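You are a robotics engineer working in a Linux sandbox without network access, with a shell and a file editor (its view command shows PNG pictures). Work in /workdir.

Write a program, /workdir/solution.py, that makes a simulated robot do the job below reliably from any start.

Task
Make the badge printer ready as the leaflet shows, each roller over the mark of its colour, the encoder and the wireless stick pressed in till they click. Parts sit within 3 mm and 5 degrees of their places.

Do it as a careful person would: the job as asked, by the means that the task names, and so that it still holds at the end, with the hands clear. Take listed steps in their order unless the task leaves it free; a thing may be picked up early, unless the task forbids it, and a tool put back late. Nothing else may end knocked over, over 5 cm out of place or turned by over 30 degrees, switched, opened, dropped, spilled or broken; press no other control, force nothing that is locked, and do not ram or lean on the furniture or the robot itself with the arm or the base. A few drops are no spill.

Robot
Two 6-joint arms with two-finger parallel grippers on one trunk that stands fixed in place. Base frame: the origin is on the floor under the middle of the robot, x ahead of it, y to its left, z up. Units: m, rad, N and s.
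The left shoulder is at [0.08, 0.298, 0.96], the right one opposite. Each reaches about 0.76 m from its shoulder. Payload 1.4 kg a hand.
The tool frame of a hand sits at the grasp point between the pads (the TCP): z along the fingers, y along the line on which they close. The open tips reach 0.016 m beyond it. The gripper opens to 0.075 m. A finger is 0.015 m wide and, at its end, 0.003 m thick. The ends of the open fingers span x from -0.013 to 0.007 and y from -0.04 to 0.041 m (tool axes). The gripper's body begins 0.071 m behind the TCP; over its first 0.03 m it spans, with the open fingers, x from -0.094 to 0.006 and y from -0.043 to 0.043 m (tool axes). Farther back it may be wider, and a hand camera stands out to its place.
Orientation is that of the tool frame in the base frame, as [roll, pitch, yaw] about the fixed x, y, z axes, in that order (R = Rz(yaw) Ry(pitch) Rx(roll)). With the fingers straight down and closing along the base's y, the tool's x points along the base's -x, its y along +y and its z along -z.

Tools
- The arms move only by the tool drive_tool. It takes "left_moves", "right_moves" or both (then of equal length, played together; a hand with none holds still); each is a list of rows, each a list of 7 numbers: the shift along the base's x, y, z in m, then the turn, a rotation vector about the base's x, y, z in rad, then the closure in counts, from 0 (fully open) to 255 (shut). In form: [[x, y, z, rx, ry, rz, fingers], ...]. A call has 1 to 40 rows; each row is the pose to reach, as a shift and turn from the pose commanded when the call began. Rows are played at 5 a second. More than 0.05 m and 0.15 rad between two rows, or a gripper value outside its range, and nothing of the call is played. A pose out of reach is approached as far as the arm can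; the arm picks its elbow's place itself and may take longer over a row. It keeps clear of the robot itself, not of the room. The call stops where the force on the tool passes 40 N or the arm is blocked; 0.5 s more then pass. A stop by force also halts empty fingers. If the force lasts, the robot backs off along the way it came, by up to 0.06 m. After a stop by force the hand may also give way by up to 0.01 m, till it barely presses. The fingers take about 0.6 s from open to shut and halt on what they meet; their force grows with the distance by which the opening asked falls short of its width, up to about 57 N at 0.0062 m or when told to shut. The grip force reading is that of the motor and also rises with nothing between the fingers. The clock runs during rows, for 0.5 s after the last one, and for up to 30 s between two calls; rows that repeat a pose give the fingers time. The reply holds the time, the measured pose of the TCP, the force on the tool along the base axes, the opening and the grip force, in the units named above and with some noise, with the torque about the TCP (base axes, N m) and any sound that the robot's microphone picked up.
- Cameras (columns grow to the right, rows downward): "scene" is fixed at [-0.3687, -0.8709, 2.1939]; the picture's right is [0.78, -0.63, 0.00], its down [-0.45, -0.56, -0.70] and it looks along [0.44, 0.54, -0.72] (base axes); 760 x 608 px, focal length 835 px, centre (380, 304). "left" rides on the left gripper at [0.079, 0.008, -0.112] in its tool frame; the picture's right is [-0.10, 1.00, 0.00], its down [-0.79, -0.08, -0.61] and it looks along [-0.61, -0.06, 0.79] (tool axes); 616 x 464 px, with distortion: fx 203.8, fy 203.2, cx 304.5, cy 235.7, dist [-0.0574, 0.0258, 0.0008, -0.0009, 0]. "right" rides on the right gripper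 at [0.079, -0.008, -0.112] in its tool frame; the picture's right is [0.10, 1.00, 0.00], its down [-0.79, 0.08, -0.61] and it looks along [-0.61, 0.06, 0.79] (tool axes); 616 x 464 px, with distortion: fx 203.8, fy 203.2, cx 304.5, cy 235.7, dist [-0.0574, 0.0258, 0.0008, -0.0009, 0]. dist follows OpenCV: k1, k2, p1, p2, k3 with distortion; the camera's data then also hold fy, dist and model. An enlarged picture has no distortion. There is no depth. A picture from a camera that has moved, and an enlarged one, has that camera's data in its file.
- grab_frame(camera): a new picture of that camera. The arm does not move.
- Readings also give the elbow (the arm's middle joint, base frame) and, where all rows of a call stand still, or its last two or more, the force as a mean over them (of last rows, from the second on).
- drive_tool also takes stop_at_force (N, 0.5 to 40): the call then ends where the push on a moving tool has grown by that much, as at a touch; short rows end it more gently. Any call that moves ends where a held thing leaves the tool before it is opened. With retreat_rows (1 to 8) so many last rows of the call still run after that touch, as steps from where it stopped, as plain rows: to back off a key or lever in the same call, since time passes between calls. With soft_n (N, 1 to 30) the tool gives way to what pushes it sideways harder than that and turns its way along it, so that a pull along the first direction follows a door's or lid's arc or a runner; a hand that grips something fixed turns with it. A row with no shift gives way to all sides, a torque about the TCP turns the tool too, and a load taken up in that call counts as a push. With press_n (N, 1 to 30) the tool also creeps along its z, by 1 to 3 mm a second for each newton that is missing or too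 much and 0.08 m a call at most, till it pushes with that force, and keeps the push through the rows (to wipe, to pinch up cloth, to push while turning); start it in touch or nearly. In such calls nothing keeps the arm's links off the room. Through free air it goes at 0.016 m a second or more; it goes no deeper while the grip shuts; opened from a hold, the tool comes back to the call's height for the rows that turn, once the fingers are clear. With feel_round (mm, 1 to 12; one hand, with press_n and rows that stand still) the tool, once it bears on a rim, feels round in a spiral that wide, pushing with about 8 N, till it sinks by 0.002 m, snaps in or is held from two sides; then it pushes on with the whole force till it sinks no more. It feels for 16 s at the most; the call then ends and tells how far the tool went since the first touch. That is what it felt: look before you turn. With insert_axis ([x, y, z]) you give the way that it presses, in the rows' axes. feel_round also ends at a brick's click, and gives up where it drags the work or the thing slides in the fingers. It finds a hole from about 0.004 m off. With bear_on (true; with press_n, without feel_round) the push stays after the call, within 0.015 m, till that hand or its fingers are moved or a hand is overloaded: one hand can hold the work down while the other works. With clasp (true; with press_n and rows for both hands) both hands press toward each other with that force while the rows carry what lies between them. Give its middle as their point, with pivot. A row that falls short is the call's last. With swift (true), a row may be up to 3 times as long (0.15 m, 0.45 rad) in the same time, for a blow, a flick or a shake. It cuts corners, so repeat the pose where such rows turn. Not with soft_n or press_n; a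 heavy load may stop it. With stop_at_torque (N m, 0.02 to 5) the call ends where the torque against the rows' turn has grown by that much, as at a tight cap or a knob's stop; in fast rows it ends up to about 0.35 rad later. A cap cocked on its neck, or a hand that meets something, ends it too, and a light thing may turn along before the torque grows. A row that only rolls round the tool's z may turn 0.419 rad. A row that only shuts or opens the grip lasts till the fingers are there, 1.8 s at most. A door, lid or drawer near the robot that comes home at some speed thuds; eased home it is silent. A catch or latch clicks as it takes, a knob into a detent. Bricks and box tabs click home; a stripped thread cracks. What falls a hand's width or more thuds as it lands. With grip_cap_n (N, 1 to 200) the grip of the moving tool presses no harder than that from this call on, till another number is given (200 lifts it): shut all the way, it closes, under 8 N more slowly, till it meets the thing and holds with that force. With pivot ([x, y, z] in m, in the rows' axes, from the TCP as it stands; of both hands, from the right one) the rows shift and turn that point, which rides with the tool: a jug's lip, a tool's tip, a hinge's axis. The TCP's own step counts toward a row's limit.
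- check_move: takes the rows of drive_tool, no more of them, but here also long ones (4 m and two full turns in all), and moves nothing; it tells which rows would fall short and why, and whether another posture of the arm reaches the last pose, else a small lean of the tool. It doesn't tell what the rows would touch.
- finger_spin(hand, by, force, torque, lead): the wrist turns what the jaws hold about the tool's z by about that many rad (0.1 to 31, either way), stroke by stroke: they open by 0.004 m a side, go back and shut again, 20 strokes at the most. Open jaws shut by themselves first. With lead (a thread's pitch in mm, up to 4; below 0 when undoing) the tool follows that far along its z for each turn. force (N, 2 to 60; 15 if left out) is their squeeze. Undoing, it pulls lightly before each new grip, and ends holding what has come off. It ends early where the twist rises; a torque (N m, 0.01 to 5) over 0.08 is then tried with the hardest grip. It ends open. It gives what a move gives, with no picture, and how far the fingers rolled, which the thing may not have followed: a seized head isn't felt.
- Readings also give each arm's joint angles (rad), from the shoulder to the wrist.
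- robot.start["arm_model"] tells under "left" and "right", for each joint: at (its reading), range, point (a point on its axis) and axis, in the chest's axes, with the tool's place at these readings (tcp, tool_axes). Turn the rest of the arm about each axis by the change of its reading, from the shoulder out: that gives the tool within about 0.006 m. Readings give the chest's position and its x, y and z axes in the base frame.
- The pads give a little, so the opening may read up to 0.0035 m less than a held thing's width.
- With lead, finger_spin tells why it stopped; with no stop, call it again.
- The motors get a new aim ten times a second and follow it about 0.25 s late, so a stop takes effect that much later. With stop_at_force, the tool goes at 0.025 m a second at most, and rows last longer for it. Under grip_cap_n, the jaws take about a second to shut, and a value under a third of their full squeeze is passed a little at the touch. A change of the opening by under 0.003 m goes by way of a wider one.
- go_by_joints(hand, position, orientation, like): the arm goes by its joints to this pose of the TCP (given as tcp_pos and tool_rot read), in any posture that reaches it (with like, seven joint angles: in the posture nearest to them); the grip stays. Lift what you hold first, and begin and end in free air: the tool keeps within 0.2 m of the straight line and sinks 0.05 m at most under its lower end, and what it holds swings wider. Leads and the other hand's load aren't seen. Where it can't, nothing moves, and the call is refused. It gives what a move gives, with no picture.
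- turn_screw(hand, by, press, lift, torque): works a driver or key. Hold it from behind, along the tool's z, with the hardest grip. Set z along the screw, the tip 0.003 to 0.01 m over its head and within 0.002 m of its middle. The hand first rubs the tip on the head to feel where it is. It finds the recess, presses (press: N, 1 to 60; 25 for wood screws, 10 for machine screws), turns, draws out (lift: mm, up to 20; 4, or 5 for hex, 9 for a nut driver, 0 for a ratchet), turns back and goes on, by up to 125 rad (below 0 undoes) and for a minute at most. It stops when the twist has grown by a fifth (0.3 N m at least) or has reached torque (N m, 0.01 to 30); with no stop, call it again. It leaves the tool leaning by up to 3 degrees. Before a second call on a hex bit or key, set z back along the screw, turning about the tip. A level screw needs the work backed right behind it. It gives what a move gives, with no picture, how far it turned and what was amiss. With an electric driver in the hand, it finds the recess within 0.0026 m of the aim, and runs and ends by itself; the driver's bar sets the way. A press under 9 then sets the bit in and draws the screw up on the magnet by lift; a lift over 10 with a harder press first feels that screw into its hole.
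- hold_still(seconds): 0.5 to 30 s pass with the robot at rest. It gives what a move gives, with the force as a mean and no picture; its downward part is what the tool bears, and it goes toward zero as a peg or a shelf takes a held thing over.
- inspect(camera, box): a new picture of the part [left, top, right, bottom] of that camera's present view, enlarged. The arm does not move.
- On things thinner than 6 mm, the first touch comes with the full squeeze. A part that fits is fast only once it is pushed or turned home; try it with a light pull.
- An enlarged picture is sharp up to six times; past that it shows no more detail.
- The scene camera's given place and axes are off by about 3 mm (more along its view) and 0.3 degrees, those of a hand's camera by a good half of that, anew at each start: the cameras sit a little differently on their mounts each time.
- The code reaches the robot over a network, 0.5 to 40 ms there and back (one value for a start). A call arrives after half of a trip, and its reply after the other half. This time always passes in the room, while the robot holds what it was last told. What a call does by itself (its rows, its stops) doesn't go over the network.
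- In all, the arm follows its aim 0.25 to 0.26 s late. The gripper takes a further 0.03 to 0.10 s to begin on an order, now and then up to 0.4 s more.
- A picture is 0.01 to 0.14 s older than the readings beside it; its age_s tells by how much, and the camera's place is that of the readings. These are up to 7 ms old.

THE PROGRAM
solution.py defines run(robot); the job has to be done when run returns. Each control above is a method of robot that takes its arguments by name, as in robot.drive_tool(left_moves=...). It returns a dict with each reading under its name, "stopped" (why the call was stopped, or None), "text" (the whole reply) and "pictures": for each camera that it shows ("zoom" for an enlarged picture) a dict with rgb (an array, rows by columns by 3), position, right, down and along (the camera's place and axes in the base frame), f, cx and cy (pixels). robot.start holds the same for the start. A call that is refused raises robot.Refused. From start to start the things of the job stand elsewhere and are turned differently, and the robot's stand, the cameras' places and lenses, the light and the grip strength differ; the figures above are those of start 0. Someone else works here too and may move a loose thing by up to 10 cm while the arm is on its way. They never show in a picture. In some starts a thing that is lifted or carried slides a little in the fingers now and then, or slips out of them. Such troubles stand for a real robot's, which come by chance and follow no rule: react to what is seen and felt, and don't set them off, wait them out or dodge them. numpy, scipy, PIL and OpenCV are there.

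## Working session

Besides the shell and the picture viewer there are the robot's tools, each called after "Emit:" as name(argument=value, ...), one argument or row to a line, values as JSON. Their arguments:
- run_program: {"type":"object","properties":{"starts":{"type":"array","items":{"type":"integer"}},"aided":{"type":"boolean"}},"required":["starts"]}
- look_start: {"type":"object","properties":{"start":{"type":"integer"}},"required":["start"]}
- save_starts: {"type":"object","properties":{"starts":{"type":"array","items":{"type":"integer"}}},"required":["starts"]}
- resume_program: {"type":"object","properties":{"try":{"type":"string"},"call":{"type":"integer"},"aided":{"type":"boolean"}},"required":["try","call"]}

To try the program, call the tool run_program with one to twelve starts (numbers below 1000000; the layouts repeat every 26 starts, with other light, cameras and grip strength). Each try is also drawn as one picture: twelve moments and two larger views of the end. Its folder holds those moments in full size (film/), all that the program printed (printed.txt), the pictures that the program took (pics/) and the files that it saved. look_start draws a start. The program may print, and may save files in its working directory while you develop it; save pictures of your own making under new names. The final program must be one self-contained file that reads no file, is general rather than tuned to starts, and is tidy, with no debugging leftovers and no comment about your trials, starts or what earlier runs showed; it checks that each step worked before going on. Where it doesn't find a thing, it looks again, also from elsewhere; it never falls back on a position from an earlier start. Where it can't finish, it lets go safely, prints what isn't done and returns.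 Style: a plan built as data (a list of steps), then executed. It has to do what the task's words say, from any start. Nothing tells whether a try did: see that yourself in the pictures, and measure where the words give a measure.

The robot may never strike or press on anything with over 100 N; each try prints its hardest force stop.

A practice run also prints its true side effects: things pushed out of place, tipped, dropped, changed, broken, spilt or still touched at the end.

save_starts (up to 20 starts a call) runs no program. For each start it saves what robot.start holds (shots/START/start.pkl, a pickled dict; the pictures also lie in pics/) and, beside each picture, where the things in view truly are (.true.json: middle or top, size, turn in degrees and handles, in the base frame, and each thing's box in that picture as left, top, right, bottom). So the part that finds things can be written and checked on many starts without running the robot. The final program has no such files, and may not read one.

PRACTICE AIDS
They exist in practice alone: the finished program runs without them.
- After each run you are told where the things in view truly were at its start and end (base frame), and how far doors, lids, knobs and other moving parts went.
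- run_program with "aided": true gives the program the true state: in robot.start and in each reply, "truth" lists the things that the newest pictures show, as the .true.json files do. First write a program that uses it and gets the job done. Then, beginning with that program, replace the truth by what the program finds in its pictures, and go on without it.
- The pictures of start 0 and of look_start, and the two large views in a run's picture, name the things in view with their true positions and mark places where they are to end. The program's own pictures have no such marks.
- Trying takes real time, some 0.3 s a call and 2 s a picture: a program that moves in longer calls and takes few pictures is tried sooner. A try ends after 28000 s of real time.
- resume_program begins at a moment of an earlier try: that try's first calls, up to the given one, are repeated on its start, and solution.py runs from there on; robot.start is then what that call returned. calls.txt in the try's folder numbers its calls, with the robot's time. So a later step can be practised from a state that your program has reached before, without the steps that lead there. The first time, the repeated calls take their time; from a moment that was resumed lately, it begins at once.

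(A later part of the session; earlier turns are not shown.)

```bash
cd /workdir/dev; cat src/c_vision.py src/d_things.py
```

```text
# ---------------------------------------------------------------- fitting shapes to pictures

def tint(colours):
    """The hue and saturation of colours, whatever their brightness."""
    logs = np.log(colours + np.float32(6))
    return logs - logs.mean(-1, keepdims=True)


PAINT_TINTS = np.nan_to_num(tint(PAINT_RGB * 110))


def likeness(tints, paints, lenience=1.0):
    """How well tints suit paints, from 0 to 1; gloss and shade may weaken a tint."""
    wanted = PAINT_TINTS[paints]
    size = norm(wanted, axis=-1)
    share = np.clip(np.sum(tints * wanted, -1) / (size ** 2 + 1e-6), 0.5, 1.25)
    return 1 / (1 + (norm(tints - share[..., None] * wanted, axis=-1) / (0.26 + 0.1 * size) / lenience) ** 4)


def table_tint(rgb):
    """The commonest tint in the brighter half of a picture."""
    colours = cv2.blur(rgb, (5, 5))[::6, ::6].reshape(-1, 3).astype(np.float32)
    tints = tint(colours[colours.sum(1) >= np.median(colours.sum(1))])
    best = np.median(tints, 0)
    for width in (0.1, 0.05, 0.03):
        best = np.average(tints, 0, np.exp(-0.5 * np.sum((tints - best) ** 2, 1) / width ** 2) + 1e-9)
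    return best


class View:
    """A picture without distortion, the pose of its camera, and the tint that grey has in it."""

    def __init__(self, picture, pose=None, grey=None):
        self.rgb = picture["rgb"]
        self.grey = table_tint(self.rgb) if grey is None else grey
        self.f = picture["f"]
        self.centre = np.array([picture["cx"], picture["cy"]]) - 0.5
        self.size = np.array(self.rgb.shape[1::-1])
        self.pose = camera_pose(picture) if pose is None else pose
        self.soft = cv2.GaussianBlur(self.rgb.astype(np.float32), (0, 0), 0.6)

    def project(self, points):
        """Pixels and depths of points."""
        local = (points - self.pose[:3, 3]) @ self.pose[:3, :3]
        depth = local[..., 2]
        return self.f * local[..., :2] / np.maximum(depth, 1e-4)[..., None] + self.centre, depth

    def rays(self, pixels):
        return unit(np.c_[(pixels - self.centre) / self.f, np.ones(len(pixels))]) @ self.pose[:3, :3].T

    def holds(self, pixels, margin=0):
        return np.all((pixels > margin) & (pixels < self.size - 1 - margin), -1)

    def sample(self, pixels):
        grid = pixels.reshape(len(pixels), -1, 2).astype(np.float32)
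        colours = cv2.remap(self.soft, grid, None, cv2.INTER_LINEAR, borderMode=cv2.BORDER_REPLICATE)
        return colours.reshape(pixels.shape[:-1] + (3,))


def camera_pose(picture):
    u, _, v = np.linalg.svd(np.array([picture["right"], picture["down"], picture["along"]]).T)
    return frame(picture["position"], u @ v)


class Strokes:
    """The short pieces of a shape's edges that a view should show."""

    def __init__(self, view, shape, pose, others=(), length=14.0, most=700):
        self.view = view
        eye = view.pose[:3, 3]
        e = shape.edges
        a, b = carry(pose, e[:, :3]), carry(pose, e[:, 3:6])
        n1, n2 = e[:, 6:9] @ pose[:3, :3].T, e[:, 9:12] @ pose[:3, :3].T
        facing1, facing2 = np.sum(n1 * (eye - a), 1) > 0, np.sum(n2 * (eye - a), 1) > 0
        contour = facing1 != facing2
        (pa, da), (pb, db) = view.project(a), view.project(b)
        keep = contour | (facing1 & facing2 & (e[:, 12] == 0) & (e[:, 13] < 0.7 * MM))
        keep &= (np.minimum(da, db) > 0.02) & (view.holds(pa) | view.holds(pb))
        keep &= norm(pb - pa, axis=1) > 1.5
        keep = np.flatnonzero(keep)
        pixels = norm(pb - pa, axis=1)[keep]
        length = max(length, pixels.sum() / (2 * most))
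        counts = np.maximum(np.round(pixels / length), 1).astype(int)
        index = np.repeat(keep, counts)
        parts = np.repeat(counts, counts)
        share = (np.arange(len(index)) - np.repeat(np.cumsum(counts) - counts, counts) + 0.5) / parts
        points = a[index] + share[:, None] * (b - a)[index]
        tangent = unit((pb - pa)[index])
        normal = np.c_[-tangent[:, 1], tangent[:, 0]]
        at = view.project(points)[0]
        rays = view.rays(np.r_[at, at + 0.4 * normal, at - 0.4 * normal])
        distance, face, paint = (x.reshape((3, len(at)) + x.shape[1:])
                                 for x in cast([(shape, pose), *others], eye, rays))
        own = norm(points - eye, axis=1)
        slack = 0.3 * MM + 4 * own / view.f
        seam = (paint[1] == paint[2]) & (np.sum(face[1] * face[2], 1) > 0.93)
        seam &= np.abs(np.minimum(distance[1], 9) - np.minimum(distance[2], 9)) < slack
        shown = (distance[0] > own - 0.3 * MM) & ~seam & view.holds(at, 3)

        sides = n1[index] + n2[index]
        outward = unit(np.cross((b - a)[index], points - eye))
        outward *= np.sign(np.sum(outward * sides, 1))[:, None]
        rounding = np.where(contour[index, None], outward - sides, unit(sides) - sides)
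        points = points + rounding * (e[index, 13] * (e[index, 12] == 0))[:, None]
        shade = 0.55 + 0.45 * np.clip(face[..., 2], 0, 1)
        colour = PAINT_RGB[paint] * shade[..., None]
        step = np.nan_to_num((colour[1] - colour[2]) / (colour[1] + colour[2]).mean(1, keepdims=True))

        self.points, self.tangent, self.normal = points[shown], tangent[shown], normal[shown]
        self.step = step[shown]
        self.paints, self.known = paint[1:, shown], np.isfinite(distance[1:, shown])
        self.length = (norm(pb - pa, axis=1)[index] / parts)[shown]
        self.weight = np.clip(self.length / length, 0.2, 1.0)
        self.at, depth = view.project(self.points)
        # How each stroke moves in the picture for a nudge of the shape in its own axes.
        rows = np.zeros((len(depth), 2, 3))
        rows[:, 0, 0] = rows[:, 1, 1] = view.f
        rows[:, :, 2] = view.centre - self.at
        rows = rows / depth[:, None, None] @ view.pose[:3, :3].T @ pose[:3, :3]
        local = carry(inv(pose), self.points)
        self.flow = np.concatenate([rows, np.cross(local[:, None], rows)], 2)
        self.slopes = np.einsum("nk,nkj->nj", self.normal, self.flow)

    def edges(self, reach, keep=5):
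        """Offsets and strengths (0 to 1) of the best edges across each stroke."""
        if not len(self.at):
            return np.zeros((2, 0, keep))
        across = np.arange(-reach - 2, reach + 3)
        along = np.linspace(-0.42, 0.42, 7) * self.length[:, None]
        grid = (self.at[:, None, None] + across[None, :, None, None] * self.normal[:, None, None]
                + along[:, None, :, None] * self.tangent[:, None, None])
        profile = self.view.sample(grid).mean(2)
        change = profile[:, 2:] - profile[:, :-2]
        size = norm(change, axis=2) + 1e-6
        left, middle, right = size[:, :-2], size[:, 1:-1], size[:, 2:]
        peak = (middle > left) & (middle >= right)
        place = across[2:-2] + 0.5 * (left - right) / np.minimum(left - 2 * middle + right, -1e-6)
        contrast = middle / (profile[:, 2:-2].mean(2) + 25)
        agreement = np.einsum("nkc,nc->nk", change[:, 1:-1], unit(self.step)) / middle
        trust = np.clip(norm(self.step, axis=1) / 0.5, 0, 0.92)[:, None]
        strength = peak * contrast ** 2 / (contrast ** 2 + 0.07 ** 2)
        strength *= 1 - trust + trust * np.clip((agreement - 0.1) / 0.65, 0, 1)
        tints = np.pad(tint(profile) - self.view.grey, ((0, 0), (1, 1), (0, 0)), "edge")
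        for side, paints, known in zip((tints[:, 6:], tints[:, :-6]), self.paints, self.known):
            strength[known] *= 0.15 + 0.85 * likeness(side[known], paints[known, None])
        best = np.argsort(-strength, 1)[:, :keep]
        return np.take_along_axis(np.where(peak, place, 0), best, 1), np.take_along_axis(strength, best, 1)


class Fit:
    """A fitted pose, what the pictures tell about it, and the share of edges that were seen."""

    def __init__(self, pose, information=None, quality=0.0, count=0.0):
        self.pose, self.quality, self.count = pose, quality, count
        self.information = np.zeros((6, 6)) if information is None else information
        self.merit = quality * count / (count + 3)


def settle(steps, slopes, weight, places, strengths, mean, precision, widths):
    """Improves several guesses of a nudge at once, pulling strokes onto the nearest edges."""
    for width in widths:
        miss = places - (steps @ slopes.T)[:, :, None]
        likely = strengths * np.exp(-0.5 * (miss / width) ** 2)
        total = likely.sum(2) + 0.12
        pull = weight / total / max(width, 0.8) ** 2
        share = likely.sum(2) * pull
        information = np.einsum("hn,ni,nj->hij", share, slopes, slopes, optimize=True)
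        push = ((likely * places).sum(2) * pull) @ slopes + 4 * precision @ mean
        steps = np.linalg.solve(information + 4 * precision, push[..., None])[..., 0]
    away = steps - mean
    score = np.log(total / 0.12) @ weight - 2 * np.einsum("hi,ij,hj->h", away, precision, away)
    return steps, score, information, np.minimum(likely.sum(2), 1)


def align(views, shape, prior, covariance, others=(), start=None, rounds=3, guesses=1500):
    """Fits a shape to the edges in some views, from a prior pose with its covariance."""
    random = np.random.default_rng(0)
    covariance = covariance + spread(0.01, 0.002)
    precision = inv(covariance)
    root = np.linalg.cholesky(covariance)
    fit = Fit(prior if start is None else start)
    for left in range(rounds - 1, -1, -1):
        strokes = [Strokes(view, shape, fit.pose, others) for view in views]
        slopes = np.concatenate([s.slopes for s in strokes])
        weight = np.concatenate([s.weight for s in strokes])
        if len(slopes) < 6:
            return Fit(fit.pose)
        scale = (0.12, 0.4, 1.0)[min(left, 2)]
        scatter = scale * np.percentile(norm(slopes @ root, axis=1), 75)
        reach = int(np.clip(3 * scatter + 3, 4, 45))
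        places, strengths = np.concatenate([s.edges(reach, 4 + reach // 8) for s in strokes], 1)
        steps = np.zeros((1, 6))
        width = np.clip(scatter / 3, 1.2, 5.0)
        if left and scatter > 1.0:
            bins = np.arange(-reach, reach + 1)
            table = (strengths[:, None] * np.exp(-0.5 * ((places[:, None] - bins[:, None]) / width) ** 2)).max(2)
            tried = random.normal(size=(guesses, 6)) @ root.T * scale
            cells = np.clip(np.round(tried @ slopes.T).astype(int) + reach, 0, 2 * reach)
            order = np.argsort(-table[np.arange(len(slopes)), cells] @ weight)
            steps = np.r_[steps, tried[order[:15]]]
        widths = np.r_[np.geomspace(width, 0.8, 6), 0.8]
        steps, score, information, seen = settle(
            steps, slopes, weight, places, strengths, offset(fit.pose, prior), precision, widths)
        best = score.argmax()
        fit = Fit(fit.pose @ nudge(steps[best]), information[best] / 4,
                  seen[best] @ weight / weight.sum(), seen[best] @ weight)
    return fit


def align_widely(views, shape, prior, covariance, others):
    """Like align, for a doubt so wide that it takes several starts."""
    starts = np.random.default_rng(0).multivariate_normal(np.zeros(6), covariance, 14)
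    return max((align(views, shape, prior, covariance, others, start=prior @ nudge(start), rounds=4) for start in starts),
               key=lambda fit: fit.merit)


# ---------------------------------------------------------------- the things of the job
# All measures in mm. The printer's x points away from its front, its y to the catcher's end.
# A part has the printer's axes when it is in place; its origin is the middle of its bottom.

DECK = 62
HOPPER_Y, CATCHER_Y, ROLLER_Y, SOCKET_X = -131, 130, 26, -48
LEVEL, (ON_END, ON_SIDE) = np.eye(4), ([spin(axis, angle) for angle in (np.pi / 2, -np.pi / 2)] for axis in (0, 1))


def tray(half_x, half_y, height, wall, floor, paint):
    return ([box(half_x, half_y, (0, floor), paint)]
            + [box(x, half_y, (0, height), paint) for x in both((half_x - wall, half_x))]
            + [box(half_x, y, (0, height), paint) for y in both((half_y - wall, half_y))])


def bearings(half_y, notch_y, foot, floor, top, paint):
    """Two walls, each with two bevelled notches for the rollers' axles."""
    a, b, bevel = notch_y - 3.5, notch_y + 3.5, top - 4.1
    middle = [(-a, foot), (a, foot), (a, bevel), (a - 2.9, top), (2.9 - a, top), (-a, bevel)]
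    end = np.array([(b, foot), (half_y, foot), (half_y, top), (b + 2.9, top), (b, bevel)])
    return [solid for x in both((30.5, 37.1)) for solid in
            [Solid(outline, 0, x, paint) for outline in (middle, end, end * (-1, 1))]
            + [box(x, y, (foot, floor), paint) for y in both((a, b))]]


def printer_solids():
    solids = [box(66, 188, (5.6, 56.7), "beige", fillet=6), box(62, 184, (56.7, DECK), "deck", fillet=1.5)]
    solids += [box(26, y, (DECK, DECK + 0.2), paint) for y, paint in zip(both((20, 32)), ("red", "blue"))]
    solids += rim(0, 0, 43.7, 73.6, 2.7, (DECK, DECK + 6.1), (1.5, 3), "black")
    solids += rim(0, 0, 15.3, 9.3, 2.1, (DECK, DECK + 7), (1.2, 2), "grey")
    solids += rim(0, HOPPER_Y, 30.5, 47, 3.2, (DECK, DECK + 9), (2, 4), "grey")
    solids += rim(0, CATCHER_Y, 30.5, 48.5, 3.1, (DECK, DECK + 7), (2, 4), "teal")
    solids += rim(SOCKET_X, CATCHER_Y, 2.6, 6.4, 3, (DECK, DECK + 9), (1, 1), "steel")
    solids += bearings(46, ROLLER_Y, DECK, DECK + 10, DECK + 23, "grey")
    lips = (DECK, DECK + 38)
    for side, y in zip((1, -1), both((56, 68.7))):
        solids += [box(29.4, y, (DECK, DECK + 27), "grey"), Solid(lip(65.4, 3.3, lips, (2.2, 5), side), 0, span(32.7), "grey")]
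        solids += [Solid(lip(29.4, 3.3, lips, (2.2, 5), s), 1, y, "grey") for s in (1, -1)]
    solids += [box((-66.2, -66), (-60, 140), (16.8, 46.3), "black"), box((-66.35, -66), (-24, 29), (22.5, 41), "olive")]
    return solids + [box((-66.2, -66), (-93.9 - 9 * k, -90.1 - 9 * k), (19.7, 43.7), "black") for k in range(8)]


def roller_solids(radius, paint):
    return [rod(0, (0, 0), radius, 28, paint), rod(0, (0, 0), 3, 38, "steel", 8)]


def cassette_solids():
    ribbon = [((-9.5, 9.5), "cyan")] + [(y, "yellow") for y in both((9.5, 28.5))] + [(y, "pink") for y in both((28.5, 36))]
    return (tray(29, 65, 28, 2.5, 1.5, "black") + [box(25.2, y, (1.5, 2), paint) for y, paint in ribbon]
            + [rod(0, (y, 15), 12, 26.5, "purple") for y in (48, -48)])


def hopper_solids():
    return ([box(30, 46.4, (0, 3), "slate")] + [box(30, y, (0, 52), "slate") for y in both((44.4, 46.4))]
            + [box(x, y, (0, 52), "slate") for x in both((28, 30)) for y in both((15.3, 46.4))])


def holds(axis, width, xs, ys, zs, cost=0.0, slews=(), banks=()):
    """Places where the pads may meet a part, closing along one of its axes; the first cost least.

    At need the pads may be off its faces by some degrees, about the upright (slew) or the level (bank)."""
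    skews = list(product(*([0] + [side * angle for angle in angles for side in (1, -1)] for angles in (slews, banks))))[1:]
    return [(np.array([x, y, z]) * MM, axis, width * MM, cost + 0.15 * ((xs.index(x) + 1) // 2 + (ys.index(y) + 1) // 2 + zs.index(z)), skews)
            for x in xs for y in ys for z in zs]


def face(half_x, half_y, z, *paints, y=0):
    """A level rectangle by which a thing can be spotted, and the thing's stance."""
    return np.array([0, y, z]) * MM, np.array([half_x, half_y]) * MM, paints, np.eye(4)


def flank(shape, paints, stance):
    """The face that the pieces of some paints turn upward in some stance."""
    corners = carry(stance, np.concatenate([s.corners for s in shape.solids if PAINT_NAMES[s.paint] in paints]))
    low, high = corners.min(0), corners.max(0)
    return np.r_[(low + high)[:2] / 2, high[2]], (high - low)[:2] / 2, paints, stance


class Thing:
    """Something in the room, the parts that it holds and, once it has been seen, its pose and that sighting's merit."""

    def __init__(self, name, solids, faces, load=(), bulk=None):
        self.name, self.shape, self.faces = name, Shape(solids), faces
        self.block = Shape([box(*zip(self.shape.low / MM, self.shape.high / MM), "table")])
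        self.outline, self.bulk = self.block.edges[:, :3], bulk or self.block
        about = self.bulk.edges[:, :3] - self.bulk.middle
        self.core = self.bulk.middle + np.r_[about * (1, 1, 0.4), about * 0.4]
        self.load = {part: frame(np.array(place) * MM) for part, place in load}
        self.pose, self.merit, self.fell_at = None, 0.0, None

    def loaded(self):
        """The shape and the faces of the thing together with what it holds."""
        places = {part: place if part.pose is None else inv(self.pose) @ part.pose for part, place in self.load.items()}
        solids = [solid.moved(place) for part, place in places.items() for solid in part.shape.solids]
        faces = [(carry(place, centre), *rest) for part, place in places.items() for centre, *rest in part.faces]
        return Shape(self.shape.solids + solids) if solids else self.shape, self.faces + faces

    def correct(self, step):
        if self.pose is not None:
            self.pose = self.pose @ nudge(step)


class Part(Thing):
    """A thing to be fitted to another, and its weight (N).

    It meets its guides at some height over its seat, which catch it from some distance,
    it may be let go at some heights and leaning outward by some degrees, it may take some force to click,
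    and it may be stood on end or tumble."""

    def __init__(self, name, solids, top, weight, base, place, guide, catch, grips,
                 drops=(0, 3), leans=(0,), click=0, stances=(LEVEL,), tumbles=False):
        super().__init__(name, solids, [top])
        self.weight, self.base, self.place = weight, base, frame(np.array(place) * MM)
        self.guide, self.catch, self.drops = guide * MM, catch * MM, np.array(drops) * MM
        self.leans, self.stances = spin(1, -np.radians(leans)), list(stances)
        self.holds, self.click, self.tumbles = grips, click, tumbles
        self.handled, self.misses, self.shoves, self.skids, self.bad_holds = False, 0, 0, 0, []

    def seat(self):
        return self.base.pose @ self.place

    def fall(self):
        """From now on the part may lie on other things or, unless it is flat or round, on its side."""
        if self.fell_at is None and self.tumbles:
            sides = [ON_END[0], ON_SIDE[0]]
            self.faces = self.faces + [flank(self.shape, self.faces[0][2], stance) for stance in sides]
            self.stances += [side for side in sides if not any(side is stance for stance in self.stances)]
        self.fell_at = self.pose[:3, 3]


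def make_parts(printer):
    knob, wall = dict(slews=(10, 20, 30, 40), banks=(10,)), dict(cost=0.5, slews=(10, 20, 30), banks=(10, 20, 30))
    hopper = Part("hopper", hopper_solids(), face(30, 46.4, 52, "slate"), 0.8, printer, (0, HOPPER_Y, DECK), 9, 2.2,
                  holds(0, 60, (0,), (31, -31), (38,), cost=0.3)
                  + holds(1, 2, (0, 15, -15), (45.4, -45.4), (40,), cost=0.5)
                  + holds(1, 31.1, (27, -27), (30.85, -30.85), (40,), cost=1.5, slews=(10, 20)), tumbles=True)
    return [
        Part("feed roller", roller_solids(11, "red"), face(28, 11, 0, "red"),
             0.3, printer, (0, ROLLER_Y, DECK + 13), 13, 2.4,
             holds(1, 22, (0, 8, -8), (0,), (2, 3.5)) + holds(0, 56, (0,), (0, 4, -4), (10, 11.5), cost=1.5)),
        Part("cleaning roller", roller_solids(8, "blue"), face(28, 8, 0, "blue"),
             0.2, printer, (0, -ROLLER_Y, DECK + 13), 13, 2.4,
             holds(1, 16, (0, 8, -8), (0,), (1.5, 3)) + holds(0, 56, (0,), (0, 4, -4), (9.5, 11), cost=1.5)),
        Part("encoder", [box(15, 9, (0, 20), "yellow")], face(15, 9, 20, "yellow"), 0.1, printer, (0, 0, DECK), 7, 1.3,
             holds(1, 18, (0,), (0,), (17, 19), **knob) + holds(0, 30, (0,), (0,), (17, 19), **knob),
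             click=10, tumbles=True),
        Part("ribbon cassette", cassette_solids(), face(29, 65, 28, "purple", "yellow", "cyan"),
             0.8, printer, (0, 0, DECK + 27), 11, 2.2,
             holds(0, 58, (0,), (0, 20, -20, 38, -38), (17,))
             + holds(1, 29, (0, 12, -12), (50.5, -50.5), (17,), cost=1.0)),
        Part("hood", [box(43, 73, (0, 62), "teal"), box(7, 28, (59, 80), "black", fillet=3)], face(43, 73, 62, "teal"),
             1.6, printer, (0, 0, DECK), 38, 2.2,
             holds(1, 56, (0,), (0,), (72,)) + holds(0, 14, (0,), (0, 12, -12, 20, -20), (72,), **knob)),
        hopper,
        Part("card stack", [box(27, 43, (0, 20), "white")], face(27, 43, 20, "white"), 1.2, hopper, (0, 0, 3), 49, 1.1,
             holds(0, 54, (0,), (0, 8, -8, 18, -18, 30, -30), (15.5, 18), slews=(9, 18), banks=(10,))
             + holds(2, 20, (12, -12), (0, 20, -20), (10,), cost=1.0) + holds(2, 20, (20, -20), (0, 5, -5), (10,), cost=1.0),
             drops=(24, 30, 36, 42), leans=(0, 5), stances=[LEVEL, *ON_END, *ON_SIDE], tumbles=True),
        Part("card weight", [box(26, 41, (0, 8), "gold"), box(5, 14, (6, 20), "gold", fillet=1.5)], face(26, 41, 8, "gold"),
             2.9, hopper, (0, 0, 23), 29, 1.8,
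             holds(1, 28, (0,), (0,), (17.5,), **knob) + holds(0, 10, (0,), (0,), (17.5,), **knob), drops=(0, 6, 12)),
        Part("hopper lid", [box(27.5, 43.9, (0, 6), "teal"), box(30, 46.4, (6, 8.5), "teal"),
                            box(5, 18, (6.5, 23), "black", fillet=2)], face(30, 46.4, 8.5, "teal"),
             0.5, hopper, (0, 0, 46), 6, 1.1, holds(1, 36, (0,), (0,), (18,), **knob) + holds(0, 10, (0,), (0,), (18,), **knob)),
        Part("catcher", tray(30, 48, 28, 2.6, 2.5, "beige"), face(30, 48, 28, "beige"),
             0.4, printer, (0, CATCHER_Y, DECK), 7, 2.2,
             holds(0, 60, (0,), (0, 18, -18, 34, -34), (19,))
             + holds(1, 2.6, (0, 15, -15), (46.7, -46.7), (19, 25), **wall)
             + holds(0, 2.6, (28.7, -28.7), (0, 18, -18, 32, -32), (19, 25), **wall)),
        Part("wireless stick", [box(4.5, 9, (9, 38), "orange", fillet=1), box(2.25, 6, (0, 9), "steel")],
             face(4.5, 9, 38, "orange"), 0.1, printer, (SOCKET_X, CATCHER_Y, DECK), 9, 1.3,
             holds(1, 18, (0,), (0,), (28, 33)) + holds(0, 9, (0,), (0,), (28, 33))
             + holds(1, 18, (5, -5), (0,), (28, 33), cost=1.5) + holds(2, 38, (2, -2), (0,), (19,), cost=2.0),
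             click=17, stances=ON_END, tumbles=True),
    ]


def make_holders(parts):
    return [
        Thing("roller rest", [box(42, 46, (0, 4), "wood")] + bearings(44, 24, 4, 14, 24, "wood"), [face(42, 46, 4, "wood")],
              [(parts["feed roller"], (0, -24, 17)), (parts["cleaning roller"], (0, 24, 17))]),
        Thing("stick stand", [box(16.5, 14.3, (0, 10), "wood")] + rim(0, 0, 2.6, 6.4, 5.1, (10, 18.5), (2, 2), "wood"),
              [face(16.5, 14.3, 10, "wood")], [(parts["wireless stick"], (0, 0, 10))]),
    ]


def make_printer():
    return Thing("printer", printer_solids(), [face(26, 6, DECK, "red", y=ROLLER_Y), face(26, 6, DECK, "blue", y=-ROLLER_Y)],
                 bulk=Shape([box(66, 188, (0, DECK), "beige")]))


def make_leaflet():
    return Thing("leaflet", [Solid([(-96, 0), (-92, 0), (60, 263), (56, 265)], 1, span(210), "white")], [])
```

```bash
cd /workdir/dev; cat src/e_motion.py
```

```text
# ---------------------------------------------------------------- what is known, and how well

JITTER = spread(0.15, 0.08)


class Belief:
    """The doubts about the arms' errors and about the things' poses, as one covariance."""

    def __init__(self):
        self.covariance, self.slots = np.zeros((0, 0)), {}

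    def renew(self, member, covariance):
        """Gives a member a doubt of its own, unrelated to the others."""
        if member not in self.slots:
            size = len(self.covariance)
            self.slots[member] = np.arange(size, size + len(covariance))
            self.covariance = np.pad(self.covariance, (0, len(covariance)))
        self.fade(member, 0.0, covariance)

    def fade(self, member, keep, covariance):
        """Keeps a share of a member's last unknowns, and adds new doubt to them."""
        slots = self.slots[member][-len(covariance):]
        self.covariance[slots] *= np.reshape(keep, (-1, 1))
        self.covariance[:, slots] *= keep
        self.covariance[np.ix_(slots, slots)] += covariance

    def tie(self, thing, carrier):
        """Adds to a thing's doubt that of the thing which carries it."""
        mixing = np.eye(len(self.covariance))
        mixing[np.ix_(self.slots[thing], self.slots[carrier])] = adjoint(inv(thing.pose) @ carrier.pose)
        self.covariance = mixing @ self.covariance @ mixing.T

    def effects(self, arm, pose, thing=None):
        """How the unknowns move a pose, or the thing at it, in its own axes, as an arm's camera sees it."""
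        rows = np.zeros((6, len(self.covariance)))
        rows[:, self.slots[arm]] = -adjoint(inv(pose)) @ arm.effects()
        if thing:
            rows[:, self.slots[thing]] = np.eye(6)
        return rows

    def doubt(self, arm, pose, thing=None):
        rows = self.effects(arm, pose, thing)
        return rows @ self.covariance @ rows.T + JITTER

    def learn(self, arm, thing, fit):
        """Takes in a fit that began from the present pose and doubt of a thing."""
        doubt = self.doubt(arm, thing.pose, thing)
        gain = self.covariance @ self.effects(arm, thing.pose, thing).T @ inv(doubt)
        self.covariance -= gain @ (doubt - inv(inv(doubt) + fit.information)) @ gain.T
        self.covariance = (self.covariance + self.covariance.T) / 2
        seen, noise = inv(arm.tool) @ fit.pose, JITTER @ inv(doubt) @ offset(thing.pose, fit.pose)
        for rest in (0, noise):
            step = gain @ (offset(thing.pose, arm.tool @ seen) - rest)
            for member, slots in self.slots.items():
                member.correct(step[slots])


# ---------------------------------------------------------------- moving an arm

# Each joint sticks until its aim leads by some angle, and its link has some play against its motor.
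STICKING = np.array([0.48, 1.55, 0.95, 0.75, 0.85, 0.9]) * DEG
PLAY = np.array([0.13, 0.06, 0.06, 0.07, 0.12, 0.08]) * DEG
SCATTER = np.array([0.1, 0.2, 0.22, 0.16, 0.14, 0.16]) * DEG
LEAST_STEP = 0.1 * DEG
STIFFNESS = np.array([80.0, 80, 80, 11, 11, 11])
FOLDED = np.array([50, 0, 100, 68, 0, 0]) * DEG
LEAST_BEND, LEANS = 16 * DEG, np.arange(0, 30, 0.25) * DEG
LEFT_OVER = spread(0.9, 0.22)
GRIP_FORCE = 30
LIFT = 0.035


def directions(steps):
    """The way that each joint goes in each step; a run too short to be made counts as standing still."""
    runs = np.cumsum(np.diff(steps >= 0, axis=0, prepend=True), axis=0)
    totals = np.array([np.bincount(run, step)[run] for run, step in zip(runs.T, steps.T)]).T
    return np.sign(totals) * (np.abs(totals) > LEAST_STEP)


class Trouble(Exception):
    """Something did not come off, but may be tried again."""


class Lost(Trouble):
    """A part is neither in the hand nor where it should be."""


class Stuck(Exception):
    """There is no way to go on."""


class Arm:
    """An arm with its camera. Joint angles are those of the links, short of their constant errors."""

    def __init__(self, robot, name, belief):
        self.robot, self.name, self.side, self.belief = robot, name, SIDES[name], belief
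        self.shoulder = frame(SHOULDER * (1, self.side, 1))
        self.aim = self.reading(robot.start)
        self.motors = postures(self.side, self.aim)
        self.lens, self.grey = robot.start["pictures"][name], None
        self.mount = inv(self.aim) @ camera_pose(self.lens)
        self.sticking, self.sag = STICKING.copy(), np.zeros(6)
        self.gap = self.opening = self.grip = FULL_GAP
        self.held = self.hold = self.first_hold = self.hold_doubt = self.lack = None
        self.heard, self.angles, self.adrift = "", robot.start[name + "_joint angles"], False
        # Six errors each: the shoulder's pose, the joints' zeros, what is left at the tool, the links' play.
        self.errors = np.zeros(24)
        belief.renew(self, np.diag(np.r_[np.diag(spread(4, 0.5)), np.full(6, 2 * DEG) ** 2, np.diag(LEFT_OVER), PLAY ** 2]))
        self.correct(0)

    def call(self, control, **arguments):
        try:
            return getattr(self.robot, control)(**arguments)
        except self.robot.Refused as refusal:
            raise Trouble(f"{control} was refused: {refusal}") from refusal

    def reading(self, reply):
        return frame(reply[self.name + "_tcp_pos"], from_angles(reply[self.name + "_tool_rot"]))

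    def correct(self, step):
        self.errors += step
        self.root = self.shoulder @ nudge(self.errors[:6]) @ inv(self.shoulder)
        self.joints = self.motors + self.errors[18:]
        self.tool = self.frames(self.joints)[-1]
        if self.held:
            self.held.pose = self.tool @ self.hold

    def frames(self, joints):
        frames = [self.root @ pose for pose in links(self.side, joints + self.errors[6:12])]
        return frames[:6] + [frames[6] @ nudge(self.errors[12:18])]

    def joints_for(self, tools):
        return postures(self.side, inv(self.root) @ tools @ inv(nudge(self.errors[12:18]))) - self.errors[6:12]

    def effects(self):
        frames = self.frames(self.joints)
        return np.c_[adjoint(self.shoulder), twists(frames), adjoint(frames[-1]), twists(frames)]

    def take_in(self, reply, brisk=False):
        """Follows the readings. The further the arm has gone, the less is known about its small errors."""
        motors = postures(self.side, self.reading(reply))
        keep = np.repeat([np.exp(-norm(motors - self.motors) / (60 * DEG)), 0.0 if brisk else 0.65], 6)
        self.errors[12:] *= keep
        self.belief.fade(self, keep, np.diag((1 - keep ** 2) * np.r_[np.diag(LEFT_OVER), PLAY ** 2]))
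        self.motors, self.gap = motors, max(reply[self.name + "_finger_gap"], 0.0)
        self.heard, self.angles = self.heard + reply["text"], reply[self.name + "_joint angles"]
        self.correct(0)

    # -- seeing

    def body(self):
        return [(fingers(round(self.gap / MM)), self.tool), (HAND_BODY, self.tool)]

    def picture(self, box):
        picture = self.call("inspect", camera=self.name, box=[int(v) for v in box])["pictures"]["zoom"]
        return View(picture, self.tool @ self.mount, self.grey)

    def picture_of(self, points, margin=12):
        """An enlarged picture that holds some points."""
        local = carry(inv(self.tool @ self.mount), points)
        slopes = local[:, :2] / np.maximum(local[:, 2:], 0.03)
        pixels = slopes * self.lens["f"] + (self.lens["cx"], self.lens["cy"])
        size = np.array(self.lens["rgb"].shape[1::-1])
        low, high = np.clip([pixels.min(0) - margin, pixels.max(0) + margin], 0.1 * size, 0.9 * size)
        half = max(np.max((high - low) / size), 0.18) * size / 2
        middle = np.clip((low + high) / 2, half, size - half)
        return self.picture([*(middle - half), *(middle + half)])

    def find_fingers(self):
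        """Finds out how the camera sits on the hand."""
        shape = fingers(round(self.gap / MM))
        view = self.picture_of(carry(self.tool, shape.corners[shape.corners[:, 2] > -0.02]), 25)
        fit = align([view], shape, self.tool, 2 * spread(1.7, 0.05), [(HAND_BODY, self.tool)])
        if fit.quality > 0.25:
            self.mount = inv(fit.pose) @ self.tool @ self.mount

    # -- keeping clear

    def room(self, joints, gap, obstacles, load=None, least=0.0):
        """For some postures, the share of their wanted room that the hand, its load, the wrist and the forearm have."""
        frames, hand = self.frames(joints), hand_balls(round(gap / MM))
        if load is not None:
            hand = np.r_[hand, np.c_[load, np.zeros((len(load), 2))]]
        pieces = {6: hand, 3: WRIST_BALLS, 2: FOREARM_BALLS}
        points = np.concatenate([carry_each(frames[link], balls[:, :3]) for link, balls in pieces.items()], -2)
        balls = np.concatenate(list(pieces.values()))
        return room(points, balls[:, 3], np.maximum(balls[:, 4], least), obstacles)

    def reach(self, tool):
        """The posture for a pose of the tool, which leans outward if that is needed to keep the elbow bent."""
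        place, joints = tool[:3, 3], self.joints_for(tool)
        if joints[2] < LEAST_BEND:
            axis = unit(np.cross(self.shoulder[:3, 3] - place, tool[:3, :3] @ TOOL_OFFSET))
            leaning = self.joints_for(np.array([frame(place, turn(lean * axis) @ tool[:3, :3]) for lean in LEANS]))
            joints = leaning[np.argmax(np.minimum(leaning[:, 2], LEAST_BEND))]
        return np.clip(joints, JOINT_LOW + 2.5 * DEG, JOINT_HIGH - 2.5 * DEG)

    def line(self, start, end):
        """Postures along a straight line of the tool."""
        way = np.r_[end[:3, 3] - start[:3, 3], unturn(end[:3, :3] @ start[:3, :3].T)]
        shares = np.linspace(0, 1, int(norm(way[:3]) / 0.005) + 2)
        return np.array([self.reach(frame(start[:3, 3] + s * way[:3], turn(s * way[3:]) @ start[:3, :3])) for s in shares])

    def travel(self, goal, obstacles):
        """Goes up, across and down to a pose of the tool, no higher than it takes to keep clear."""
        if self.adrift:
            self.find_aim()
        load = carry(self.hold, self.held.outline) if self.held else None
        gap = max(self.gap, self.opening)
        points = np.r_[hand_balls(round(gap / MM))[:, :3], np.zeros((0, 3)) if load is None else load]
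        routes = []
        for level, fold in [(z, 0) for z in np.arange(0.77, 0.94, 0.02)] + [(z, f) for z in (0.86, 0.92, 1.0) for f in (0, 0.3, 0.6, 1)]:
            up, down = (self.line(pose, shifted(pose, UP * max(level - carry(pose, points)[:, 2].min(), 0)))
                        for pose in (self.tool, goal))
            stops = np.array([up[-1], up[-1], down[-1], down[-1]])
            stops[1:3, 1:5] += fold * (FOLDED[1:5] - stops[1:3, 1:5])
            across = np.concatenate([np.linspace(a, b, int(norm(b - a) / 0.04) + 2) for a, b in zip(stops, stops[1:])])
            routes.append((self.room(across, gap, obstacles, load, 0.025).min(), np.r_[up, across, down[::-1]]))
            if routes[-1][0] >= 1:
                break
        share, route = max(routes, key=lambda option: option[0])
        if share < 0.1:
            raise Trouble("there is no free way")
        self.follow(route, 0.028)
        self.adapt()

    def fold(self, obstacles):
        folded = FOLDED * (self.side, 1, 1, 1, 1, 1)
        if norm(self.joints - folded) > 0.1:
            self.travel(self.frames(folded)[-1], obstacles)

    # -- driving

    def go_to(self, pose):
        """Goes through free air to a pose as the readings give it."""
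        self.call("go_by_joints", hand=self.name, position=pose[:3, 3].tolist(), orientation=to_angles(pose),
                  like=list(self.angles))
        self.aim, self.adrift = pose, False
        self.take_in(self.call("hold_still", seconds=0.8), brisk=True)

    def find_aim(self):
        """A stop leaves the motors' aim unknown; this sets it anew, a little higher up."""
        self.follow(self.line(self.tool, shifted(self.tool, UP * LIFT)), 0.008)
        with suppress(Trouble):
            self.go_to(self.aim)

    def drive(self, aims, brisk=False, **options):
        """Plays aims for the motors, in as many rows and calls as that takes."""
        poses = [self.aim]
        for pose in links(self.side, np.array(aims))[-1]:
            start, way = poses[-1], offset(poses[-1], pose)
            count = int(max(norm(way[:3]) / 0.045, norm(way[3:]) / 0.12)) + 1
            poses += [start @ nudge(way * k / count) for k in range(1, count)] + [pose]
        closure = int(round(255 * (1 - self.opening / FULL_GAP)))
        poses = poses[1:]
        while poses:
            rows = np.array([[*(pose[:3, 3] - self.aim[:3, 3]), *unturn(pose[:3, :3] @ self.aim[:3, :3].T)] for pose in poses[:40]])
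            rows = rows[np.maximum.accumulate(norm(rows[:, 3:], axis=1)) < 2.0]
            reply = self.call("drive_tool", **{self.name + "_moves": [row + [closure] for row in rows.tolist()]}, **options)
            self.aim, poses = poses[len(rows) - 1], poses[len(rows):]
            if reply["stopped"]:
                self.aim, self.adrift, poses, brisk = self.reading(reply), True, [], True
            self.take_in(reply, brisk)
        if self.held and (self.gap < 0.5 * self.grip or "left the tool" in reply["text"]):
            raise Lost("it slipped out of the fingers")
        if reply["stopped"]:
            raise Trouble(reply["stopped"])

    def bearing(self, joints, force):
        """The lead of the aim with which the hand's load, or else its pads, can push with some force."""
        frames = self.frames(joints)
        point = carry(frames[-1] @ self.hold, self.held.shape.middle) if self.held else carry(frames[-1], PAD)
        return twists(frames).T @ np.r_[force, np.cross(point, force)] / STIFFNESS

    def follow(self, route, pace, push=None, urge=0.0):
        """Goes along postures at some metres a row, leading each joint by its friction, and relaxes there.

        It may push with some force at the end. Tells by how much each joint fell short."""
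        places = links(self.side, route)[-1][:, :3, 3]
        lengths = np.maximum(norm(np.diff(places, axis=0), axis=1), 0.25 * norm(np.diff(route, axis=0), axis=1))
        marks = np.r_[0, np.cumsum(lengths + 1e-9)]
        count = int(marks[-1] / pace + 2 + 2 * (marks[-1] > 2 * pace))
        speeds = np.minimum(np.minimum(np.arange(1, count + 1) / 2, np.arange(count, 0, -1) ** 1.5 / 6), 1)
        path = np.array([np.interp(np.cumsum(speeds) / speeds.sum() * marks[-1], marks, joint) for joint in route.T]).T
        ways = directions(np.diff(path, axis=0, prepend=[self.joints]))
        motors, aims = self.motors, []
        for joints, way in zip(path, ways):
            motors = np.where(way, joints - self.errors[18:], motors)
            reach = norm((links(self.side, joints)[-1] - self.shoulder)[:2, 3])
            rest = motors + self.sag - (0, 0.6 * DEG * reach, 0, 0, 0, 0)
            if self.held:
                rest = rest + self.bearing(joints, UP * self.held.weight)
            aims.append(rest + way * (self.sticking * (1, 0.3 + 1.72 * reach, 1, 1, 1, 1) + urge))
        aims += aims[-1:] * 2
        if push is not None:
            aims += [aims[-1] + share * self.bearing(path[-1], push) for share in (0.3, 0.6, 0.85, 1, 1, 1, 0.5)]
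        self.drive(aims + [rest], pace > 0.015)
        short = np.clip((motors - self.motors) * ways[-1], -0.6 * DEG, 0.6 * DEG)
        self.lack = (short + urge * np.abs(ways[-1]), ways[-1], pace < 0.015)
        return short

    def adapt(self):
        """Learns friction and sag from the last move, which met nothing."""
        needed, way, slow = self.lack
        self.sag = np.clip(self.sag + 0.2 * needed * way, -0.6 * DEG, 0.6 * DEG)
        self.sticking = np.clip(self.sticking + 0.15 * needed * slow, 0.6 * STICKING, 1.6 * STICKING)

    def glide(self, goal):
        self.follow(self.line(self.tool, goal), 0.008)
        self.adapt()

    def drag(self, goal, force):
        """Glides to a pose while the fingertips push with some force."""
        sag, self.sag = self.sag, self.sag + self.bearing(self.joints, force)
        try:
            self.follow(self.line(self.tool, goal), 0.004)
        finally:
            self.sag = sag

    def motions(self, focus):
        """How each joint moves a frame on the tool, in that frame's axes."""
        return adjoint(inv(self.tool @ focus)) @ twists(self.frames(self.joints))

    def settle(self, goal, focus, measure, tries=4):
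        """Brings a frame on the tool near a pose, by some measure of the miss, moving as few joints as will do."""
        urge = np.zeros(6)
        for _ in range(tries):
            miss, effects = measure @ offset(self.tool @ focus, goal), measure @ self.motions(focus)
            options = []
            for chosen in product((0, 1), repeat=6):
                used = effects * chosen
                step = np.linalg.solve(used.T @ used + np.eye(6) / (4 * DEG) ** 2, used.T @ miss)
                if np.all(np.abs(step[np.flatnonzero(chosen)]) > LEAST_STEP):
                    options.append((np.sum((miss - used @ step) ** 2) + np.sum((used * SCATTER) ** 2), step))
            step = min(options, key=lambda option: option[0])[1]
            if norm(miss) < 1 or not step.any():
                break
            urge += 0.35 * self.follow(np.array([self.joints, self.joints + step]), 0.005, urge=urge)
            self.adapt()

    def set_fingers(self, opening):
        self.opening = opening
        self.drive([postures(self.side, self.aim)] * (3 if opening else 7), grip_cap_n=GRIP_FORCE)
```

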